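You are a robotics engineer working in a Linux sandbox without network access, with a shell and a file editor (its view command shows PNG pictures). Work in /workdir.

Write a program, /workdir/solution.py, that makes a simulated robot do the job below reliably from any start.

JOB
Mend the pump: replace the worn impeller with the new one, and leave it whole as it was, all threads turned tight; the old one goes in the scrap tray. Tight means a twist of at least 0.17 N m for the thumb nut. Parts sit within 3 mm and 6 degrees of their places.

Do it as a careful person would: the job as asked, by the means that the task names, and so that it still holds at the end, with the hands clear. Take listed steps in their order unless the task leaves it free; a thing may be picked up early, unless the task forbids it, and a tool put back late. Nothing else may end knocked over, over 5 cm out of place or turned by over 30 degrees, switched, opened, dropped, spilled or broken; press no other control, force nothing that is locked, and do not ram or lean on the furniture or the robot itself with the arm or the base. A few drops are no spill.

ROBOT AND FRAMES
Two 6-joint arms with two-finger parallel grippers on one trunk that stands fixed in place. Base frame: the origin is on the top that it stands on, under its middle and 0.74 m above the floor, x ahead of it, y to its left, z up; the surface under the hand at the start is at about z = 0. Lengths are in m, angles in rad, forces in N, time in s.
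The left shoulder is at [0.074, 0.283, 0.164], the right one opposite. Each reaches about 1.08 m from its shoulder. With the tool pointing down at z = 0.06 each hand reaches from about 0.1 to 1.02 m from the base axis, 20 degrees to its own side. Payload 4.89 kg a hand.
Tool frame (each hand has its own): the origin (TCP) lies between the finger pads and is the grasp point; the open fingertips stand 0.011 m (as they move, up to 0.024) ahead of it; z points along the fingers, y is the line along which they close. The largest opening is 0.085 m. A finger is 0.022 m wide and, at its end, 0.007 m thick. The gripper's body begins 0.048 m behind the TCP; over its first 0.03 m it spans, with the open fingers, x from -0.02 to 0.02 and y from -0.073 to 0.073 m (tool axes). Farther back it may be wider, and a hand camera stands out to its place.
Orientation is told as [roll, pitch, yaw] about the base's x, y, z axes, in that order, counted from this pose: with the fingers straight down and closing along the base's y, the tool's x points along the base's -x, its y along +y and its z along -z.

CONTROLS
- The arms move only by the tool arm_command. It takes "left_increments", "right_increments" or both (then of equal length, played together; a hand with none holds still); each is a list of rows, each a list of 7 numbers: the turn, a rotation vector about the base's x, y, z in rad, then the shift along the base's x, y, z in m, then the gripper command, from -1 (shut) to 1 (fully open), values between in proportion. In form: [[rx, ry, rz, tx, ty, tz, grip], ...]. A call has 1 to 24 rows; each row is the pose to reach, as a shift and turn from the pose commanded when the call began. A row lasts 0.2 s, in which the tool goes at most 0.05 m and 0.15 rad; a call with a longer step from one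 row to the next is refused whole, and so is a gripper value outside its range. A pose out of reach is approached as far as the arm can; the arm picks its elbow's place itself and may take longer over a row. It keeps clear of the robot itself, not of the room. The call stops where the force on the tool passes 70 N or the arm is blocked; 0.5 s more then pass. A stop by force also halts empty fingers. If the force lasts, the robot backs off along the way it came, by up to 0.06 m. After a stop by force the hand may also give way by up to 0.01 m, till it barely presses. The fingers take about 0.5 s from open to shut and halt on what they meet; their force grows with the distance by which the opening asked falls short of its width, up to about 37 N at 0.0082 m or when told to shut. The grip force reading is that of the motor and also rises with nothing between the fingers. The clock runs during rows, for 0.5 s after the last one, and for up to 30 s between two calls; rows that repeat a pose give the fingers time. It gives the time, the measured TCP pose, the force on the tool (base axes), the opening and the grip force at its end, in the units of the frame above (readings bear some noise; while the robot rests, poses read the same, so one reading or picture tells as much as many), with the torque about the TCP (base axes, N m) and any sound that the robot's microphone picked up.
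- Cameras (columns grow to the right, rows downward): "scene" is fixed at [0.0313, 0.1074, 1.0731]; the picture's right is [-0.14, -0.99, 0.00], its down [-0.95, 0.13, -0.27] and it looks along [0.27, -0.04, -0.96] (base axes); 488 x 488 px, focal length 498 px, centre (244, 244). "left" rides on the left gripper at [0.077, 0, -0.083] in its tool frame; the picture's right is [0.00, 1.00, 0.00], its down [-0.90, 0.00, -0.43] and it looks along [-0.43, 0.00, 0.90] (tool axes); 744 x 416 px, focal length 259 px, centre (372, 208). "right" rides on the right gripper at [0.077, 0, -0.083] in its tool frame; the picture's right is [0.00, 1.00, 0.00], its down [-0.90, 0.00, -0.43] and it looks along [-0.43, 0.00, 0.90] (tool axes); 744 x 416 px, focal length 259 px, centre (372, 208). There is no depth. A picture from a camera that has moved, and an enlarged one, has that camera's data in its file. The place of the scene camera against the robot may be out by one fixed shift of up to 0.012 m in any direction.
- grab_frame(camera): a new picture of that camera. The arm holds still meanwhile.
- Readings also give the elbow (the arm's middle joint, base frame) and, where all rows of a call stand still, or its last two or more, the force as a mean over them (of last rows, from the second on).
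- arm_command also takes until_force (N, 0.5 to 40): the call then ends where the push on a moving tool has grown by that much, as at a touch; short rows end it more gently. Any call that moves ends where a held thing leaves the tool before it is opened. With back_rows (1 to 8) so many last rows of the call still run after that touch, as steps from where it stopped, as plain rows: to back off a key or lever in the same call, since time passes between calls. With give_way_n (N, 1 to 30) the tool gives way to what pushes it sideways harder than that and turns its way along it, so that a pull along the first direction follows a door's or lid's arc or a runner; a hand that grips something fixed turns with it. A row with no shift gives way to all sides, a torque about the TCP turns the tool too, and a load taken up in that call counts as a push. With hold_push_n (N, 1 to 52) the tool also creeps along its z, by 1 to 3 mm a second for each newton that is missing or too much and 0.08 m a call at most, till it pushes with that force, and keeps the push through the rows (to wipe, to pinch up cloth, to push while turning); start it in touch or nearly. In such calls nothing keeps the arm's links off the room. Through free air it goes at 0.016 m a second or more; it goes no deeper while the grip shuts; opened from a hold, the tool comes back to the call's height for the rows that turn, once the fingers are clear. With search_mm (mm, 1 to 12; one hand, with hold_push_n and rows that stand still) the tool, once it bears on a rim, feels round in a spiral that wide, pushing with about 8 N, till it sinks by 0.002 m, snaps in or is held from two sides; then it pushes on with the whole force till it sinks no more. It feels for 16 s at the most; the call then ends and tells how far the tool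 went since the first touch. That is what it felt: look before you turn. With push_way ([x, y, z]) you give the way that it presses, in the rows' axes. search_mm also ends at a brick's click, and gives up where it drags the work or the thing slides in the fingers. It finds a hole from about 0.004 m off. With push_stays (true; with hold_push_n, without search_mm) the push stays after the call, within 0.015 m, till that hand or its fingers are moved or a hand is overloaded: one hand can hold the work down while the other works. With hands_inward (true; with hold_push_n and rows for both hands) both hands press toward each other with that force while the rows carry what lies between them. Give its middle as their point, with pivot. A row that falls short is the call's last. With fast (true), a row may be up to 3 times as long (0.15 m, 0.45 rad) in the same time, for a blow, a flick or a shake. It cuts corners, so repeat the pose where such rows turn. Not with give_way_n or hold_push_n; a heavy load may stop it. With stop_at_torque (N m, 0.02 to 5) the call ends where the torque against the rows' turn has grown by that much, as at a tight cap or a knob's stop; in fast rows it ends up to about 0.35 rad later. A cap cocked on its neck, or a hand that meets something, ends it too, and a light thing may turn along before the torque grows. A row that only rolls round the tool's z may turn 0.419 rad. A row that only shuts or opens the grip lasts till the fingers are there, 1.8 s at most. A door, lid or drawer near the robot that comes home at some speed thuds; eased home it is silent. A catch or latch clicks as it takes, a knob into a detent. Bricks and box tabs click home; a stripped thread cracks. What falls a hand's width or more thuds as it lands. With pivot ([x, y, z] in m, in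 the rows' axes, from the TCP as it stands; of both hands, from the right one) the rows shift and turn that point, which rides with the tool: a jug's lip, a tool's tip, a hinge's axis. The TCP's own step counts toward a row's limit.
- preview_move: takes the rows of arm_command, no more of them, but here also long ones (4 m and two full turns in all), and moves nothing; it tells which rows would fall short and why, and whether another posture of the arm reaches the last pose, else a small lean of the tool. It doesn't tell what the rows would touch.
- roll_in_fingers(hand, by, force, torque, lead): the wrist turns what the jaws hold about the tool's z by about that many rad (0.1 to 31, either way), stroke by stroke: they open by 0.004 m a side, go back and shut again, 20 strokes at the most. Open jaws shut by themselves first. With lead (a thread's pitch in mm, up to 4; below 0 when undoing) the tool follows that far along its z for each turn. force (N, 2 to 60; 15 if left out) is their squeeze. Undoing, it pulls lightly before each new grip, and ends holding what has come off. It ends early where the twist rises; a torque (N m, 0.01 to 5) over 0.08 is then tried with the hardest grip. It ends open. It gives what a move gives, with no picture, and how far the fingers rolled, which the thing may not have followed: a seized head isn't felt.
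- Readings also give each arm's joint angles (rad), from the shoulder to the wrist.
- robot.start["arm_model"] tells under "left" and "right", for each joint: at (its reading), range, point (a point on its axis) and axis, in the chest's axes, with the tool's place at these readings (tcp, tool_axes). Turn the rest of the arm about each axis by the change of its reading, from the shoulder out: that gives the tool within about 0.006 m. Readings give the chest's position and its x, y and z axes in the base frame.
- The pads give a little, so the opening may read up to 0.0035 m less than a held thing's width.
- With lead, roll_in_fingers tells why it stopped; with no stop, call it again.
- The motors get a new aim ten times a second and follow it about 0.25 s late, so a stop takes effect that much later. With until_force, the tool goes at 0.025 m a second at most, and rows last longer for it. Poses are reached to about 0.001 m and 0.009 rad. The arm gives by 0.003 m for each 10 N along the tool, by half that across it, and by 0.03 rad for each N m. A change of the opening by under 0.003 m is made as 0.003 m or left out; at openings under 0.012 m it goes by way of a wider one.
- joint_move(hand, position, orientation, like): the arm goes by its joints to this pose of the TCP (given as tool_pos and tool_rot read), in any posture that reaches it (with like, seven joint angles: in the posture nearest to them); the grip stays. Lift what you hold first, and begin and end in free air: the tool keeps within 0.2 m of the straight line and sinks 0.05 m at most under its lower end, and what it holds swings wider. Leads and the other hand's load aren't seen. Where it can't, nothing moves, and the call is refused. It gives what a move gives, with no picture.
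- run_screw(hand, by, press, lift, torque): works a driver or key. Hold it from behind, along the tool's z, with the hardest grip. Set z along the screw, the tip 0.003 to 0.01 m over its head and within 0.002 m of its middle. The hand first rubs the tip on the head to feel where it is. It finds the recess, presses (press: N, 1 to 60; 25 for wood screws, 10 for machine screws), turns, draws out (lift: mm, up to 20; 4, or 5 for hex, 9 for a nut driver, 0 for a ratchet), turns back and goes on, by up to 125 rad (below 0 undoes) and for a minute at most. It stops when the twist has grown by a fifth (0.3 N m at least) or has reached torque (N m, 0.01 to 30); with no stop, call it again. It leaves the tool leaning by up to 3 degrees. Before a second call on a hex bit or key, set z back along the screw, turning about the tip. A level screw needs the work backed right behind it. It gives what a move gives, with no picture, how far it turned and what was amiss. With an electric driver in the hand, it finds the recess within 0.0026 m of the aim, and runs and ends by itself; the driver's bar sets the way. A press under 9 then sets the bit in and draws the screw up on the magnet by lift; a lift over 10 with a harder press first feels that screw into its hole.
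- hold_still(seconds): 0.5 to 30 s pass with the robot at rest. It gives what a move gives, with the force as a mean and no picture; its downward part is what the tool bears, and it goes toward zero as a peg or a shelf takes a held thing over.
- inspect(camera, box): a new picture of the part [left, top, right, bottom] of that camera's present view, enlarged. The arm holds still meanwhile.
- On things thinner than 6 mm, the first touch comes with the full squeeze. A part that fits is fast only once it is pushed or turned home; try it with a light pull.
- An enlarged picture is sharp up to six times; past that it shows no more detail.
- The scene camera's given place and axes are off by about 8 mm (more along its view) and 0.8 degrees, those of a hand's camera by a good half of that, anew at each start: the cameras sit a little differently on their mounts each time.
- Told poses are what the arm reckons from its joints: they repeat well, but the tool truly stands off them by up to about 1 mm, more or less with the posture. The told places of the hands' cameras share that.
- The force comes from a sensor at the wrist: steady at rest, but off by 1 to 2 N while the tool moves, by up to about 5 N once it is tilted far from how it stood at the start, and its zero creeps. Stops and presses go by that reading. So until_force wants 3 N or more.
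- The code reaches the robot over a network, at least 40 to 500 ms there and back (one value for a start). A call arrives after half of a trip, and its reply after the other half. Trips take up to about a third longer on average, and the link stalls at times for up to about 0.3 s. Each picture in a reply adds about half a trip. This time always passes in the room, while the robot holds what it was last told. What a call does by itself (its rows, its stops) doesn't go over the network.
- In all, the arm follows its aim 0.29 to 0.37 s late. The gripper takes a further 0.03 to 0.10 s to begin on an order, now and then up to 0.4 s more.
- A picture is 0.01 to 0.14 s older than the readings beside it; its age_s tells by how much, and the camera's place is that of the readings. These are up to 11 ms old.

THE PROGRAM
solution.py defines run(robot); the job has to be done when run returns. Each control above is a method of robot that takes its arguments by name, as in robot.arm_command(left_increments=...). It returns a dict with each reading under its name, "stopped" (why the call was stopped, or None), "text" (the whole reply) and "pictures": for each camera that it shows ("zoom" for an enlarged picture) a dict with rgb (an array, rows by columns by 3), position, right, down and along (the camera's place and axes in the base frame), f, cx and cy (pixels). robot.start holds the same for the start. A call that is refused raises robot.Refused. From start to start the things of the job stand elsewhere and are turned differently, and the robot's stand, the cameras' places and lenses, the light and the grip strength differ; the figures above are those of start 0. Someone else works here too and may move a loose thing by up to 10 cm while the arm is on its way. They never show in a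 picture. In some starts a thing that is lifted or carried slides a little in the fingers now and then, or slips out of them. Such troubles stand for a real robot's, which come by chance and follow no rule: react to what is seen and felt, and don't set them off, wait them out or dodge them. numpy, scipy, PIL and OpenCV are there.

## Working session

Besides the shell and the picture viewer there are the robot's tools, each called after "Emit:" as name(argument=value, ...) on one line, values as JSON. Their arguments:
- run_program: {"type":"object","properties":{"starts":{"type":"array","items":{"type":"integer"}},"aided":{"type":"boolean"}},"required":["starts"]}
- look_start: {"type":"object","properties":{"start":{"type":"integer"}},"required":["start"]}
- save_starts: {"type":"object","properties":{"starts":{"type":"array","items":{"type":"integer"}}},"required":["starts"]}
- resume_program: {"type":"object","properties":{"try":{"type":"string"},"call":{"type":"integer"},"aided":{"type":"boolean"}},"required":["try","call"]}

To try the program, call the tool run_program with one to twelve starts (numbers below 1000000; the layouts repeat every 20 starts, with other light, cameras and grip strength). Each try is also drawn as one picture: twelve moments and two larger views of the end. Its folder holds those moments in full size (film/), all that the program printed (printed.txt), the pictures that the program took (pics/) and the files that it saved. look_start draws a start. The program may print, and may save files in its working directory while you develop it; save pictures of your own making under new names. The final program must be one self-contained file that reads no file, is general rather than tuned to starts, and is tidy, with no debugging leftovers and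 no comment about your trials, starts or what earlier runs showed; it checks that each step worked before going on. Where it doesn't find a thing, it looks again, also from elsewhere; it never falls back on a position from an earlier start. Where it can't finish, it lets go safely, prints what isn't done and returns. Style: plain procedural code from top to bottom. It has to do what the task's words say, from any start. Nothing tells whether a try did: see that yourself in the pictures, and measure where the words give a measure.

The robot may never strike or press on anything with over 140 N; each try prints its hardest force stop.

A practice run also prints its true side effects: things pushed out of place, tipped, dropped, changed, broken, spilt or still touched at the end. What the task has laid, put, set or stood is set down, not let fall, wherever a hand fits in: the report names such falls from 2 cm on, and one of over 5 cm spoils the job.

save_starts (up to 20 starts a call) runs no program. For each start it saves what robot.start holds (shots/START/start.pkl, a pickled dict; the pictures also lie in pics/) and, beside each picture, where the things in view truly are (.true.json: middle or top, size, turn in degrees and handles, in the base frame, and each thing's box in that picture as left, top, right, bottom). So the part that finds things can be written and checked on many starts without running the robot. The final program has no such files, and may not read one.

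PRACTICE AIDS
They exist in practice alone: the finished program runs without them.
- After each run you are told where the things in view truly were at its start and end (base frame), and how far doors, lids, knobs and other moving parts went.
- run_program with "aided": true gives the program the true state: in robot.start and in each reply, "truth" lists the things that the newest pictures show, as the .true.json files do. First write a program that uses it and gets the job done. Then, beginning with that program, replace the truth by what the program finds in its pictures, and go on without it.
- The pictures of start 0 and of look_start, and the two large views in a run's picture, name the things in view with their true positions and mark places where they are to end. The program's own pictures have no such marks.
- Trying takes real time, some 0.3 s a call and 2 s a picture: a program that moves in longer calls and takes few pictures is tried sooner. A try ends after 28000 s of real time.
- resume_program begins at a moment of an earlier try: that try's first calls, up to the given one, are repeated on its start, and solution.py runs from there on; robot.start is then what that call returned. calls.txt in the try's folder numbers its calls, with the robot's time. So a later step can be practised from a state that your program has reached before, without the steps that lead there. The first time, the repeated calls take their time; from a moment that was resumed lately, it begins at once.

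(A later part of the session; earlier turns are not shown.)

Emit:
run_program(starts=[0,1,2,3,4,7,8,10,11,15,16,19], aided=true)

```text
start 0: the program ran to its end; ended at 3179 s after 1844 calls; force stops 0; side effects: none; picture: runs/025_start0/film.png
truly, at the start (base frame, m): roof cooler pump middle [0.213, 0.062, 0.083], turned -113.0 degrees; new impeller middle [0.296, 0.264, 0.021], turned -8.0 degrees; pump cover middle [0.207, 0.064, 0.159], turned -113.0 degrees; thumb nut middle [0.221, 0.098, 0.167], turned -113.0 degrees; thumb nut middle [0.194, 0.031, 0.167], turned -113.0 degrees; pump strainer middle [0.207, 0.064, 0.167], turned -113.0 degrees; scrap top [0.257, -0.187, 0.004], turned -104.0 degrees; pump leaflet middle [0.577, 0.187, 0.133], turned -91.0 degrees
truly, at the end (base frame, m): roof cooler pump middle [0.226, 0.046, 0.083], turned -64.0 degrees; new impeller middle [0.219, 0.043, 0.149], turned -153.0 degrees; pump cover middle [0.22, 0.044, 0.159], turned -63.0 degrees; thumb nut middle [0.204, 0.076, 0.167], turned 70.0 degrees; thumb nut middle [0.235, 0.011, 0.167], turned 41.0 degrees; pump strainer middle [0.505, -0.209, 0.036], turned -8.0 degrees; worn impeller middle [0.257, -0.184, 0.016], turned -149.0 degrees; scrap top [0.257, -0.187, 0.004], turned -104.0 degrees
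Trouble: a nut was lost from sight.
Trouble: the pump could not be measured.
Trouble: the pump could not be measured.
Trouble: the pump could not be measured.
Trouble: the strainer slipped out of the fingers.
Trouble: the pump could not be measured.
Not done: snap the strainer on; clear the hands.
END 1844 3179.1 3996

start 1: the program ran to its end; ended at 2074 s after 1549 calls; force stops 0; side effects: none; picture: runs/025_start1/film.png
truly, at the start (base frame, m): roof cooler pump middle [0.22, -0.001, 0.083], turned -98.0 degrees; new impeller middle [0.177, 0.205, 0.017], turned -149.0 degrees; pump cover middle [0.214, -0.001, 0.159], turned -98.0 degrees; thumb nut middle [0.219, 0.035, 0.167], turned -98.0 degrees; thumb nut middle [0.209, -0.036, 0.167], turned -98.0 degrees; pump strainer middle [0.214, -0.001, 0.167], turned -98.0 degrees; scrap top [0.334, -0.204, 0.004], turned -121.0 degrees; pump leaflet middle [0.559, 0.003, 0.133], turned -84.0 degrees
truly, at the end (base frame, m): roof cooler pump middle [0.219, -0.003, 0.083], turned -96.0 degrees; new impeller middle [0.212, -0.002, 0.149], turned -92.0 degrees; pump cover middle [0.213, -0.003, 0.159], turned -97.0 degrees; thumb nut middle [0.216, 0.034, 0.167], turned 8.0 degrees; thumb nut middle [0.209, -0.038, 0.167], turned -72.0 degrees; pump strainer middle [0.213, -0.002, 0.167], turned -21.0 degrees; worn impeller middle [0.33, -0.217, 0.016], turned 120.0 degrees; scrap top [0.334, -0.204, 0.004], turned -121.0 degrees
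Trouble: the pump could not be measured.
Trouble: the strainer slipped out of the fingers.
The pump is mended.
END 1549 2073.9 2636

start 2: the program did not end by itself; ended at 22843 s after 19632 calls; force stops 0; side effects: cp cover is still touched; picture: runs/025_start2/film.png
truly, at the start (base frame, m): roof cooler pump middle [0.148, 0.085, 0.083], turned -124.0 degrees; new impeller middle [0.268, 0.343, 0.021], turned 88.0 degrees; pump cover middle [0.142, 0.089, 0.159], turned -124.0 degrees; thumb nut middle [0.163, 0.119, 0.167], turned -124.0 degrees; thumb nut middle [0.122, 0.059, 0.167], turned -124.0 degrees; pump strainer middle [0.142, 0.089, 0.167], turned -124.0 degrees; scrap top [0.348, -0.221, 0.004], turned -89.0 degrees; pump leaflet middle [0.559, 0.145, 0.133], turned -85.0 degrees; scrap tray middle [0.348, -0.221, 0.011], turned -89.0 degrees
truly, at the end (base frame, m): roof cooler pump middle [0.148, 0.085, 0.083], turned -125.0 degrees; new impeller middle [0.143, 0.089, 0.149], turned 34.0 degrees; pump cover middle [0.12, 0.125, 0.324], turned 111.0 degrees; thumb nut middle [0.28, -0.08, 0.013], turned -92.0 degrees; thumb nut middle [0.18, -0.12, 0.013], turned -87.0 degrees; pump strainer middle [0.36, 0.08, 0.036], turned -124.0 degrees

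start 3: the program ran to its end; ended at 1905 s after 1296 calls; force stops 0; side effects: none; picture: runs/025_start3/film.png
truly, at the start (base frame, m): roof cooler pump middle [0.578, -0.114, 0.083], turned 170.0 degrees; new impeller middle [0.567, -0.377, 0.021], turned -67.0 degrees; pump cover middle [0.579, -0.107, 0.159], turned 170.0 degrees; thumb nut middle [0.614, -0.113, 0.167], turned 170.0 degrees; thumb nut middle [0.543, -0.101, 0.167], turned 170.0 degrees; pump strainer middle [0.579, -0.107, 0.167], turned 170.0 degrees; scrap top [0.513, 0.175, 0.004], turned 110.0 degrees; scrap tray middle [0.513, 0.175, 0.011], turned 110.0 degrees; pump leaflet middle [0.305, -0.125, 0.133], turned 92.0 degrees; teapot crown middle [0.75, 0.19, 0.018], turned 96.0 degrees
truly, at the end (base frame, m): roof cooler pump middle [0.58, -0.115, 0.083], turned 172.0 degrees; new impeller middle [0.581, -0.109, 0.149], turned -148.0 degrees; pump cover middle [0.58, -0.108, 0.159], turned 172.0 degrees; thumb nut middle [0.616, -0.114, 0.167], turned 48.0 degrees; thumb nut middle [0.5, 0.36, 0.013], turned -49.0 degrees; pump strainer middle [0.7, 0.06, 0.036], turned 170.0 degrees; worn impeller middle [0.511, 0.172, 0.016], turned -81.0 degrees; scrap top [0.513, 0.175, 0.004], turned 110.0 degrees
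Trouble: the left hand fell short of [0.772 0.158 0.45 ].
Trouble: the left hand fell short of [0.766 0.153 0.45 ].
Trouble: the left hand fell short of [0.766 0.153 0.45 ].
Trouble: the left hand fell short of [0.766 0.153 0.45 ].
Trouble: the left hand fell short of [0.772 0.159 0.45 ].
Not done: tighten the first nut; snap the strainer on; clear the hands.
END 1296 1905.2 2165

start 4: the program ran to its end; ended at 1530 s after 1062 calls; force stops 1, the hardest at 70 N; side effects: none; picture: runs/025_start4/film.png
truly, at the start (base frame, m): roof cooler pump middle [0.204, 0.083, 0.083], turned -88.0 degrees; new impeller middle [0.276, 0.347, 0.021], turned 109.0 degrees; pump cover middle [0.197, 0.083, 0.159], turned -88.0 degrees; thumb nut middle [0.196, 0.119, 0.167], turned -88.0 degrees; thumb nut middle [0.198, 0.047, 0.167], turned -88.0 degrees; pump strainer middle [0.197, 0.083, 0.167], turned -88.0 degrees; scrap top [0.31, -0.196, 0.004], turned -94.0 degrees; pump leaflet middle [0.564, 0.049, 0.133], turned -89.0 degrees; scrap tray middle [0.31, -0.196, 0.011], turned -94.0 degrees
truly, at the end (base frame, m): roof cooler pump middle [0.204, 0.083, 0.083], turned -83.0 degrees; new impeller middle [0.198, 0.082, 0.149], turned 111.0 degrees; pump cover middle [0.198, 0.081, 0.159], turned -83.0 degrees; thumb nut middle [0.183, 0.148, 0.011], turned -89.0 degrees; thumb nut middle [0.161, -0.119, 0.013], turned -68.0 degrees; pump strainer middle [0.381, 0.0, 0.036], turned -88.0 degrees; worn impeller middle [0.311, -0.212, 0.016], turned -60.0 degrees; scrap top [0.31, -0.196, 0.004], turned -94.0 degrees
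Trouble: the right hand fell short of [0.13  0.151 0.38 ].
Trouble: the right hand fell short of [0.13  0.151 0.38 ].
Trouble: the right hand fell short of [0.13  0.151 0.38 ].
Trouble: the right hand fell short of [0.13  0.151 0.38 ].
Trouble: the right hand fell short of [0.13  0.151 0.38 ].
Not done: tighten the second nut; tighten the first nut; snap the strainer on; clear the hands.
END 1062 1530.2 1720

start 7: the program ran to its end; ended at 1915 s after 1206 calls; force stops 0; side effects: none; picture: runs/025_start7/film.png
truly, at the start (base frame, m): roof cooler pump middle [0.19, 0.012, 0.083], turned -151.0 degrees; new impeller middle [0.195, 0.192, 0.018], turned -96.0 degrees; pump cover middle [0.187, 0.017, 0.159], turned -151.0 degrees; thumb nut middle [0.219, 0.035, 0.167], turned -151.0 degrees; thumb nut middle [0.156, 0.0, 0.167], turned -151.0 degrees; pump strainer middle [0.187, 0.017, 0.167], turned -151.0 degrees; scrap top [0.291, -0.216, 0.004], turned -77.0 degrees; pump leaflet middle [0.576, 0.099, 0.133], turned -88.0 degrees
truly, at the end (base frame, m): roof cooler pump middle [0.192, 0.011, 0.083], turned -151.0 degrees; new impeller middle [0.188, 0.017, 0.149], turned -99.0 degrees; pump cover middle [0.188, 0.017, 0.159], turned -152.0 degrees; thumb nut middle [0.22, 0.034, 0.167], turned -21.0 degrees; thumb nut middle [0.157, 0.0, 0.167], turned 128.0 degrees; pump strainer middle [0.188, 0.017, 0.167], turned -151.0 degrees; worn impeller middle [0.292, -0.213, 0.016], turned 32.0 degrees; scrap top [0.291, -0.216, 0.004], turned -77.0 degrees
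The pump is mended.
END 1206 1914.9 2489

start 8: the program ran to its end; ended at 1415 s after 1189 calls; force stops 0; side effects: none; picture: runs/025_start8/film.png
truly, at the start (base frame, m): roof cooler pump middle [0.689, -0.036, 0.083], turned 25.0 degrees; new impeller middle [0.523, -0.19, 0.02], turned -61.0 degrees; pump cover middle [0.691, -0.042, 0.159], turned 25.0 degrees; thumb nut middle [0.659, -0.057, 0.167], turned 25.0 degrees; thumb nut middle [0.724, -0.027, 0.167], turned 25.0 degrees; pump strainer middle [0.691, -0.042, 0.167], turned 25.0 degrees; scrap top [0.524, 0.207, 0.004], turned 122.0 degrees; spares board middle [0.553, -0.333, 0.01], turned 96.0 degrees; scrap tray middle [0.524, 0.207, 0.011], turned 122.0 degrees
truly, at the end (base frame, m): roof cooler pump middle [0.688, -0.035, 0.083], turned 25.0 degrees; new impeller middle [0.691, -0.042, 0.149], turned 135.0 degrees; pump cover middle [0.692, -0.041, 0.159], turned 24.0 degrees; thumb nut middle [0.659, -0.057, 0.167], turned 154.0 degrees; thumb nut middle [0.724, -0.026, 0.167], turned 175.0 degrees; pump strainer middle [0.691, -0.041, 0.167], turned 25.0 degrees; worn impeller middle [0.513, 0.221, 0.016], turned 90.0 degrees; scrap top [0.524, 0.207, 0.004], turned 122.0 degrees
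The pump is mended.
END 1189 1414.7 1888

start 10: the program ran to its end; ended at 797 s after 667 calls; force stops 0; side effects: none; picture: runs/025_start10/film.png
truly, at the start (base frame, m): roof cooler pump middle [0.202, 0.043, 0.083], turned -154.0 degrees; new impeller middle [0.184, 0.305, 0.021], turned -68.0 degrees; pump cover middle [0.199, 0.048, 0.159], turned -154.0 degrees; thumb nut middle [0.232, 0.064, 0.167], turned -154.0 degrees; thumb nut middle [0.167, 0.033, 0.167], turned -154.0 degrees; pump strainer middle [0.199, 0.048, 0.167], turned -154.0 degrees; scrap top [0.298, -0.201, 0.004], turned -119.0 degrees; pump leaflet middle [0.559, 0.104, 0.133], turned -87.0 degrees; scrap tray middle [0.298, -0.201, 0.011], turned -119.0 degrees
truly, at the end (base frame, m): roof cooler pump middle [0.203, 0.042, 0.083], turned -155.0 degrees; new impeller middle [0.184, 0.305, 0.021], turned -68.0 degrees; pump cover middle [0.46, -0.24, 0.009], turned -155.0 degrees; thumb nut middle [0.12, -0.139, 0.013], turned -128.0 degrees; thumb nut middle [0.38, -0.06, 0.013], turned -127.0 degrees; pump strainer middle [0.36, 0.16, 0.036], turned -155.0 degrees; worn impeller middle [0.297, -0.203, 0.016], turned -150.0 degrees; scrap top [0.298, -0.201, 0.004], turned -119.0 degrees
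Trouble: the right hand fell short of [0.318 0.367 0.38 ].
Trouble: the right hand fell short of [0.318 0.364 0.38 ].
Trouble: the right hand fell short of [0.316 0.361 0.38 ].
Trouble: the right hand fell short of [0.315 0.359 0.38 ].
Trouble: the right hand fell short of [0.315 0.356 0.38 ].
Not done: fit the new impeller; put the cover back; tighten the second nut; tighten the first nut; snap the strainer on; clear the hands.
END 667 797.0 997

start 11: the program ran to its end; ended at 1632 s after 1159 calls; force stops 0; side effects: none; picture: runs/025_start11/film.png
truly, at the start (base frame, m): roof cooler pump middle [0.18, -0.088, 0.083], turned 83.0 degrees; new impeller middle [-0.104, -0.227, 0.021], turned -150.0 degrees; pump cover middle [0.186, -0.089, 0.159], turned 83.0 degrees; thumb nut middle [0.182, -0.124, 0.167], turned 83.0 degrees; thumb nut middle [0.191, -0.053, 0.167], turned 83.0 degrees; pump strainer middle [0.186, -0.089, 0.167], turned 83.0 degrees; scrap top [0.156, 0.165, 0.004], turned 33.0 degrees; teapot crown middle [0.382, 0.028, 0.018], turned 51.0 degrees
truly, at the end (base frame, m): roof cooler pump middle [0.179, -0.089, 0.083], turned 83.0 degrees; new impeller middle [0.186, -0.089, 0.149], turned 16.0 degrees; pump cover middle [0.185, -0.089, 0.159], turned 83.0 degrees; thumb nut middle [0.181, -0.125, 0.167], turned 132.0 degrees; thumb nut middle [0.19, -0.054, 0.167], turned 6.0 degrees; pump strainer middle [0.185, -0.089, 0.167], turned 84.0 degrees; worn impeller middle [0.166, 0.174, 0.016], turned -131.0 degrees; scrap top [0.156, 0.165, 0.004], turned 33.0 degrees
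The pump is mended.
END 1159 1631.9 2183

start 15: the program ran to its end; ended at 1412 s after 1226 calls; force stops 0; side effects: none; picture: runs/025_start15/film.png
truly, at the start (base frame, m): roof cooler pump middle [0.177, 0.059, 0.083], turned -45.0 degrees; new impeller middle [0.21, 0.294, 0.021], turned -46.0 degrees; pump cover middle [0.173, 0.054, 0.159], turned -45.0 degrees; thumb nut middle [0.147, 0.08, 0.167], turned -45.0 degrees; thumb nut middle [0.198, 0.029, 0.167], turned -45.0 degrees; pump strainer middle [0.173, 0.054, 0.167], turned -45.0 degrees; scrap top [0.312, -0.224, 0.004], turned -119.0 degrees; pump leaflet middle [0.565, 0.079, 0.133], turned -90.0 degrees; scrap tray middle [0.312, -0.224, 0.011], turned -119.0 degrees
truly, at the end (base frame, m): roof cooler pump middle [0.179, 0.058, 0.083], turned -45.0 degrees; new impeller middle [0.175, 0.053, 0.149], turned -93.0 degrees; pump cover middle [0.174, 0.053, 0.159], turned -45.0 degrees; thumb nut middle [0.149, 0.079, 0.167], turned -10.0 degrees; thumb nut middle [0.2, 0.028, 0.167], turned 69.0 degrees; pump strainer middle [0.175, 0.053, 0.167], turned -45.0 degrees; worn impeller middle [0.309, -0.218, 0.016], turned -99.0 degrees; scrap top [0.312, -0.224, 0.004], turned -119.0 degrees
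The pump is mended.
END 1226 1411.7 1908

start 16: the program ran to its end; ended at 2301 s after 1640 calls; force stops 0; side effects: none; picture: runs/025_start16/film.png
truly, at the start (base frame, m): roof cooler pump middle [0.328, 0.017, 0.083], turned -101.0 degrees; new impeller middle [0.188, 0.295, 0.021], turned -95.0 degrees; pump cover middle [0.322, 0.019, 0.159], turned -101.0 degrees; thumb nut middle [0.328, 0.054, 0.167], turned -101.0 degrees; thumb nut middle [0.315, -0.017, 0.167], turned -101.0 degrees; pump strainer middle [0.322, 0.019, 0.167], turned -101.0 degrees; scrap top [0.282, -0.165, 0.004], turned -72.0 degrees; pump leaflet middle [0.558, 0.041, 0.133], turned -86.0 degrees; spares board middle [0.304, 0.349, 0.01], turned -96.0 degrees
truly, at the end (base frame, m): roof cooler pump middle [0.328, 0.017, 0.083], turned -102.0 degrees; new impeller middle [0.322, 0.018, 0.149], turned -34.0 degrees; pump cover middle [0.322, 0.019, 0.159], turned 78.0 degrees; thumb nut middle [0.329, 0.053, 0.167], turned 59.0 degrees; thumb nut middle [0.315, -0.017, 0.167], turned -145.0 degrees; pump strainer middle [0.322, 0.018, 0.167], turned -101.0 degrees; worn impeller middle [0.282, -0.162, 0.016], turned 29.0 degrees; scrap top [0.282, -0.165, 0.004], turned -72.0 degrees
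Trouble: the nut slipped out of the fingers.
Trouble: the nut could not be passed to the other hand.
Trouble: the nut slipped out of the fingers.
The pump is mended.
END 1640 2301.0 2814

start 19: the program ran to its end; ended at 3216 s after 2211 calls; force stops 0; side effects: none; picture: runs/025_start19/film.png
truly, at the start (base frame, m): roof cooler pump middle [0.288, 0.074, 0.083], turned -98.0 degrees; new impeller middle [0.18, 0.206, 0.017], turned -151.0 degrees; pump cover middle [0.282, 0.075, 0.159], turned -98.0 degrees; thumb nut middle [0.287, 0.111, 0.167], turned -98.0 degrees; thumb nut middle [0.277, 0.039, 0.167], turned -98.0 degrees; pump strainer middle [0.282, 0.075, 0.167], turned -98.0 degrees; scrap top [0.37, -0.198, 0.004], turned -75.0 degrees; pump leaflet middle [0.578, 0.061, 0.133], turned -91.0 degrees; scrap tray middle [0.37, -0.198, 0.011], turned -75.0 degrees
truly, at the end (base frame, m): roof cooler pump middle [0.29, 0.072, 0.083], turned -100.0 degrees; new impeller middle [0.284, 0.074, 0.149], turned -77.0 degrees; pump cover middle [0.284, 0.073, 0.159], turned -100.0 degrees; thumb nut middle [0.29, 0.109, 0.167], turned -178.0 degrees; thumb nut middle [0.278, 0.038, 0.167], turned 118.0 degrees; pump strainer middle [0.347, 0.155, 0.036], turned 175.0 degrees; worn impeller middle [0.375, -0.216, 0.016], turned -60.0 degrees; scrap top [0.37, -0.198, 0.004], turned -75.0 degrees
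Trouble: the nut slipped out of the fingers.
Trouble: the pump could not be measured.
Trouble: the strainer slipped out of the fingers.
Trouble: the strainer slipped out of the fingers.
Trouble: the pump could not be measured.
Trouble: the strainer slipped out of the fingers.
Not done: snap the strainer on; clear the hands.
END 2211 3216.2 4088
```

```bash
cd /workdir; ls; ls dev; wc -l dev/p*.py; ls runs | tail -20
```

```text
dev
pics
runs
shots
solution.py
start0
aid.py
base.py
build.py
e1.py
e2.py
e3.py
e4.py
e5.py
e6.py
eA.py
eB.py
eC.py
eD.py
eE.py
eF.py
eG.py
eH.py
ed.py
ex.py
mont.py
motion.py
off.py
p1_motion.py
p2_vision.py
p3_parts.py
p3b_lying.py
p4_handling.py
p5_job.py
p9_dev.py
t1.py
t10.py
t11.py
t12.py
t13.py
t14.py
t15.py
t16.py
t17.py
t18.py
t2.py
t3.py
t4.py
t5.py
t6.py
t7.py
t8.py
t9.py
v1
v2
x1.py
x2.py
x3.py
  336 dev/p1_motion.py
  200 dev/p2_vision.py
  163 dev/p3_parts.py
   82 dev/p3b_lying.py
  454 dev/p4_handling.py
  476 dev/p5_job.py
  107 dev/p9_dev.py
 1818 total
022_start2
022_start4
022_start5
022_start6
022_start8
022_start9
023_start2
024_start2
025_start0
025_start1
025_start10
025_start11
025_start15
025_start16
025_start19
025_start2
025_start3
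025_start4
025_start7
025_start8
```

```bash
cd /workdir/dev; cat p1_motion.py
```

```text
"""Mend the pump: strip it down, swap the impeller and build it up again."""
from itertools import product
from types import SimpleNamespace

import cv2
import numpy as np
from scipy import ndimage, optimize
from scipy.spatial.distance import cdist
from scipy.spatial.transform import Rotation

SIDE = {"left": 1, "right": -1}
OTHER = {"left": "right", "right": "left"}
UP = np.array([0.0, 0.0, 1.0])
STILL = np.zeros(3)
FINGERS_DOWN = Rotation.from_rotvec([0.0, np.pi, 0.0])
FINGER_LENGTH = 0.024
OPEN = 0.085
TRAVEL_Z = 0.38
CARRY_Z = 0.2
TWIST_LIMIT = 2.8

state = SimpleNamespace()


class Trouble(Exception):
    """A step did not work."""


# ---------------------------------------------------------------- poses
# A pose is (point, yaw, lean): the tool points down, turned by yaw, and is then tipped by the rotation
# vector lean. Its twist is its yaw counted from where the last wrist joint is centred.

def wrap(angle, period=2 * np.pi):
    return (angle + period / 2) % period - period / 2


def heading(angle):
    return np.array([np.cos(angle), np.sin(angle)])


def bearing(vector):
    return np.arctan2(vector[1], vector[0])


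def distance(a, b):
    return np.hypot(a[0] - b[0], a[1] - b[1])


def at(xy, z):
    return np.array([xy[0], xy[1], z])


def upright(xy, z, yaw):
    return at(xy, z), yaw, STILL


def raised(pose, z):
    return at(pose[0], z), pose[1], pose[2]


def drawn_back(pose, by):
    return pose[0] - by * attitude(*pose[1:]).apply(UP), pose[1], pose[2]


def way_in(pose):
    """The poses through which the hand comes down to a pose, at last along its own axis."""
    start = drawn_back(pose, 0.16)
    return [raised(start, TRAVEL_Z), start, drawn_back(pose, 0.03)]


def attitude(yaw, lean):
    return Rotation.from_rotvec(lean) * Rotation.from_rotvec(UP * yaw) * FINGERS_DOWN


def lean_towards(direction):
    """The rotation vector that tips the vertical onto direction."""
    axis = np.cross(UP, direction)
    return axis * np.arctan2(np.linalg.norm(axis), direction[2]) / max(np.linalg.norm(axis), 1e-9)


def yaw_and_lean(rotation):
    lean = lean_towards(rotation.apply(-UP))
    return bearing((Rotation.from_rotvec(-lean) * rotation).apply([-1.0, 0.0, 0.0])), lean


def arm_base(hand):
    return np.array([0.06, 0.42 * SIDE[hand]])


def neutral_yaw(hand, point):
    reach = point[:2] - arm_base(hand)
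    return bearing(reach) + SIDE[hand] * np.arcsin(min(1.0, 0.1333 / np.linalg.norm(reach)))


def nearest_yaw(hand, point, yaw, period=2 * np.pi):
    """The equivalent of yaw that twists the wrist least."""
    return neutral_yaw(hand, point) + np.clip(wrap(yaw - neutral_yaw(hand, point), period), -TWIST_LIMIT, TWIST_LIMIT)


def as_pose(hand, point, tool):
    """The pose that gives the tool this rotation and twists the wrist least."""
    yaw, lean = yaw_and_lean(tool)
    neutral = neutral_yaw(hand, point - 0.242 * tool.apply(UP))
    return point, neutral + wrap(yaw - neutral), lean


def reading(hand, name):
    return state.reply[hand + "_" + name]


def position(hand):
    return np.array(reading(hand, "tool_pos"))


def orientation(hand):
    return Rotation.from_euler("xyz", reading(hand, "tool_rot")) * FINGERS_DOWN


def pose_of(hand):
    yaw, lean = yaw_and_lean(orientation(hand))
    joints = reading(hand, "joint angles")
    rough = SIDE[hand] * (joints[6] - joints[0])
    return position(hand), rough + wrap(yaw - rough), lean


def tool_yaw(hand):
    return pose_of(hand)[1]


def twist(hand):
    return tool_yaw(hand) - neutral_yaw(hand, position(hand))


def upward_force(hand):
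    return reading(hand, "wrist_force")[2]


def turning_torque(hand):
    return reading(hand, "torque")[2]


# ---------------------------------------------------------------- moves

def rows(hand, steps):
    return {hand + "_increments": [[*map(float, turn), *map(float, by), state.grip[hand]] for turn, by in steps]}


def send(hand, steps, **options):
    """Play (turn, shift) steps, counted from the pose last commanded; tell why the arm stopped, if it did."""
    state.reply = state.robot.arm_command(**rows(hand, steps), **options)
    stopped = state.reply["stopped"]
    for holder, part in state.load.items():
        if part and (holder == hand and "left the tool" in str(stopped) or reading(holder, "opening") < part.gripped / 2 - 0.001):
            state.load[holder], part.place, part.xy = None, "astray", position(holder)[:2]
            raise Trouble("the %s slipped out of the fingers" % part.name)
    return stopped


def steps_to(hand, poses):
    steps = []
    for point, yaw, lean in poses:
        turn = (attitude(yaw, lean) * orientation(hand).inv()).as_rotvec()
        if abs(yaw - tool_yaw(hand) - turn[2]) > np.pi:
            turn *= 1 - 2 * np.pi / np.linalg.norm(turn)
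        steps.append((turn, point - position(hand)))
    return steps


def arc(hand, start, end, count=None):
    """Poses from start to end along an arc round the arm's base; rows apart unless a count is given."""
    first, last = [np.array([distance(point, arm_base(hand)), bearing(point[:2] - arm_base(hand)), point[2], yaw, *lean])
                   for point, yaw, lean in (start, end)]
    change = last - first
    length = np.linalg.norm(change[:3] * [1, max(first[0], last[0]), 1])
    count = count or int(max(length / 0.045, np.linalg.norm(change[3:]) / 0.13)) + 1
    return [(at(arm_base(hand) + way[0] * heading(way[1]), way[2]), way[3], way[4:])
            for way in np.linspace(first, last, count + 1)[1:]]


def move(hand, pose):
    """Go to a pose through free air."""
    if np.linalg.norm(position(hand) - pose[0]) < 0.002 and abs(pose[1] - tool_yaw(hand)) > 0.3:
        roll(hand, pose[1] - tool_yaw(hand))
    for _ in range(6):
        poses = arc(hand, pose_of(hand), pose)
        stopped = send(hand, steps_to(hand, poses[:24]))
        if stopped:
            raise Trouble(stopped)
        if len(poses) <= 24:
            break
    if np.linalg.norm(position(hand) - pose[0]) > 0.012 or abs(tool_yaw(hand) - pose[1]) > 0.1:
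        raise Trouble("the %s hand fell short of %s" % (hand, np.round(pose[0], 3)))


def settle(hand, pose):
    """Go to a pose and take out what error is left."""
    for _ in range(4):
        move(hand, pose)
        if distance(position(hand), pose[0]) < 0.00025:
            break


def shift(hand, by, step=0.02, **options):
    count = int(np.clip(np.ceil(np.linalg.norm(by) / step), 1, 24))
    return send(hand, [(STILL, by * k / count) for k in range(1, count + 1)], **options)


def roll(hand, angle, rise=0.0, step=0.4, **options):
    count = int(np.clip(np.ceil(abs(angle) / step), 1, 24))
    return send(hand, [(UP * angle * k / count, UP * rise * k / count) for k in range(1, count + 1)], **options)


def feel_to(hand, point, force=4.0):
    """Creep to a point till something is felt; tell how far short the hand ended."""
    way = point - position(hand)
    shift(hand, way, step=0.003, until_force=force)
    return (point - position(hand)) @ way / np.linalg.norm(way)


def touch_down(hand, lowest, force=4.0):
    """Sink till something is felt, to lowest at the most; give the height reached."""
    feel_to(hand, at(position(hand), lowest), force)
    return position(hand)[2]


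def jaws(hand, width):
    state.grip[hand] = float(np.clip(width / 0.0425 - 1, -1, 1))
    send(hand, [(STILL, STILL)])
    return reading(hand, "opening")


def rise(hand, z=TRAVEL_Z):
    if position(hand)[2] < z - 0.01:
        move(hand, raised(pose_of(hand), z))


def travel(hand, pose):
    """Go to above a pose. A load is carried just over the pump's height where that way is free."""
    z = TRAVEL_Z
    if state.load[hand]:
        low = CARRY_Z + state.load[hand].hold
        start, end = raised(pose_of(hand), max(low, position(hand)[2])), raised(pose, low)
        if min(room(hand, way, pump=False) for way in arc(hand, start, end, 12)) > 0.01 and can_go(hand, start, end):
            z = low
    rise(hand, z)
    move(hand, raised(pose, z))


def rest_pose(hand):
    corner = np.array([0.45, 0.52 * SIDE[hand]])
    return upright(corner, 0.5, neutral_yaw(hand, corner))


def rest(hand):
    if np.linalg.norm(position(hand) - rest_pose(hand)[0]) > 0.02:
        rise(hand)
        move(hand, rest_pose(hand))


def clear_hands():
    """Bring both hands to rest, first the one that has a free way."""
    for hand in SIDE:
        rise(hand)
    for hand in sorted(SIDE, key=lambda hand: not can_go(hand, rest_pose(hand))):
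        rest(hand)


# ---------------------------------------------------------------- keeping clear
# Arms and obstacles are both modelled as balls: rows of (x, y, z, radius).

HAND_BALLS = np.array([[0, 0.03, -0.055, 0.03], [0, -0.03, -0.055, 0.03],
                       [0.08, 0.012, -0.095, 0.035], [0.08, -0.012, -0.095, 0.035]])


def rod(start, end, radius, count=12):
    return np.linspace([*start, radius], [*end, radius], count)


def arm_balls(hand, pose):
    """The arm from the shoulder to the hand camera."""
    point, turn = pose[0], attitude(*pose[1:])
    along = turn.apply(UP)
    wrist = point - 0.242 * along
    swing = neutral_yaw(hand, wrist)
    ahead, inward = at(heading(swing), 0.0), at(heading(swing - SIDE[hand] * np.pi / 2), 0.0)
    link = np.cross(inward, along) * SIDE[hand]
    bend = wrist - 0.0997 * link / np.linalg.norm(link)
    shoulder, knuckle = at(arm_base(hand), 0.164), bend - 0.1333 * inward
    span = np.linalg.norm(knuckle - shoulder)
    raised = np.arctan2(knuckle[2] - shoulder[2], (knuckle - shoulder) @ ahead)
    raised += np.arccos(min(1.0, (0.425 ** 2 + span ** 2 - 0.3922 ** 2) / (2 * 0.425 * span)))
    elbow = shoulder + 0.425 * (ahead * np.cos(raised) + UP * np.sin(raised))
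    return np.vstack([rod(shoulder + 0.137 * inward, elbow + 0.137 * inward, 0.055), rod(elbow, knuckle, 0.045),
                      rod(knuckle, bend, 0.045, 4), rod(bend, wrist, 0.045, 4), rod(wrist, point - 0.09 * along, 0.045, 5),
                      np.c_[point + turn.apply(HAND_BALLS[:, :3]), HAND_BALLS[:, 3]]])


def gap(balls, others):
    return (cdist(balls[:, :3], others[:, :3]) - balls[:, 3:] - others[:, 3]).min()


def obstacles(pump=True):
    """The leaflet, the robot's post, the strainer where it is put aside, and the pump."""
    balls = []
    for foot in (0, 4):
        for k in np.linspace(0, 1, 14):
            balls.append(rod(*(state.leaflet[foot:foot + 2] * (1 - k) + state.leaflet[2:4] * k), 0.006, 18))
    balls.append(rod(UP * 0.02, UP * 0.6, 0.015, 30))
    if state.strainer.place == "aside":
        balls.append(rod(at(state.strainer.xy, 0.02), at(state.strainer.xy, 0.03), 0.06, 2))
    if pump:
        balls.append(rod(at(state.pump.xy, 0.03), at(state.pump.xy, 0.125), 0.06, 4))
    return np.vstack(balls)


def room(hand, pose, pump=True):
    """How far the arm at a pose is from the nearest obstacle. Its load counts too, but may come to the pump."""
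    space, part = gap(arm_balls(hand, pose), obstacles(pump)), state.load[hand]
    if part:
        space = min(space, gap(np.array([[*drawn_back(pose, part.half - part.hold)[0], 0.8 * part.size]]), obstacles(False)))
    return space


def can_go(hand, *poses):
    """Whether the arm can get through these poses one after another without meeting the robot itself."""
    path = [pose_of(hand)]
    for pose in poses:
        path += arc(hand, path[-1], pose, min(6, 24 // len(poses)))
    return "would fall short" not in state.robot.preview_move(**rows(hand, steps_to(hand, path[1:])))["text"]


def can_reach(hand, pose):
    """Whether the arm can travel to above a pose and come down onto it."""
    return can_go(hand, raised(pose_of(hand), max(position(hand)[2], TRAVEL_Z)), way_in(pose)[0], pose)
```

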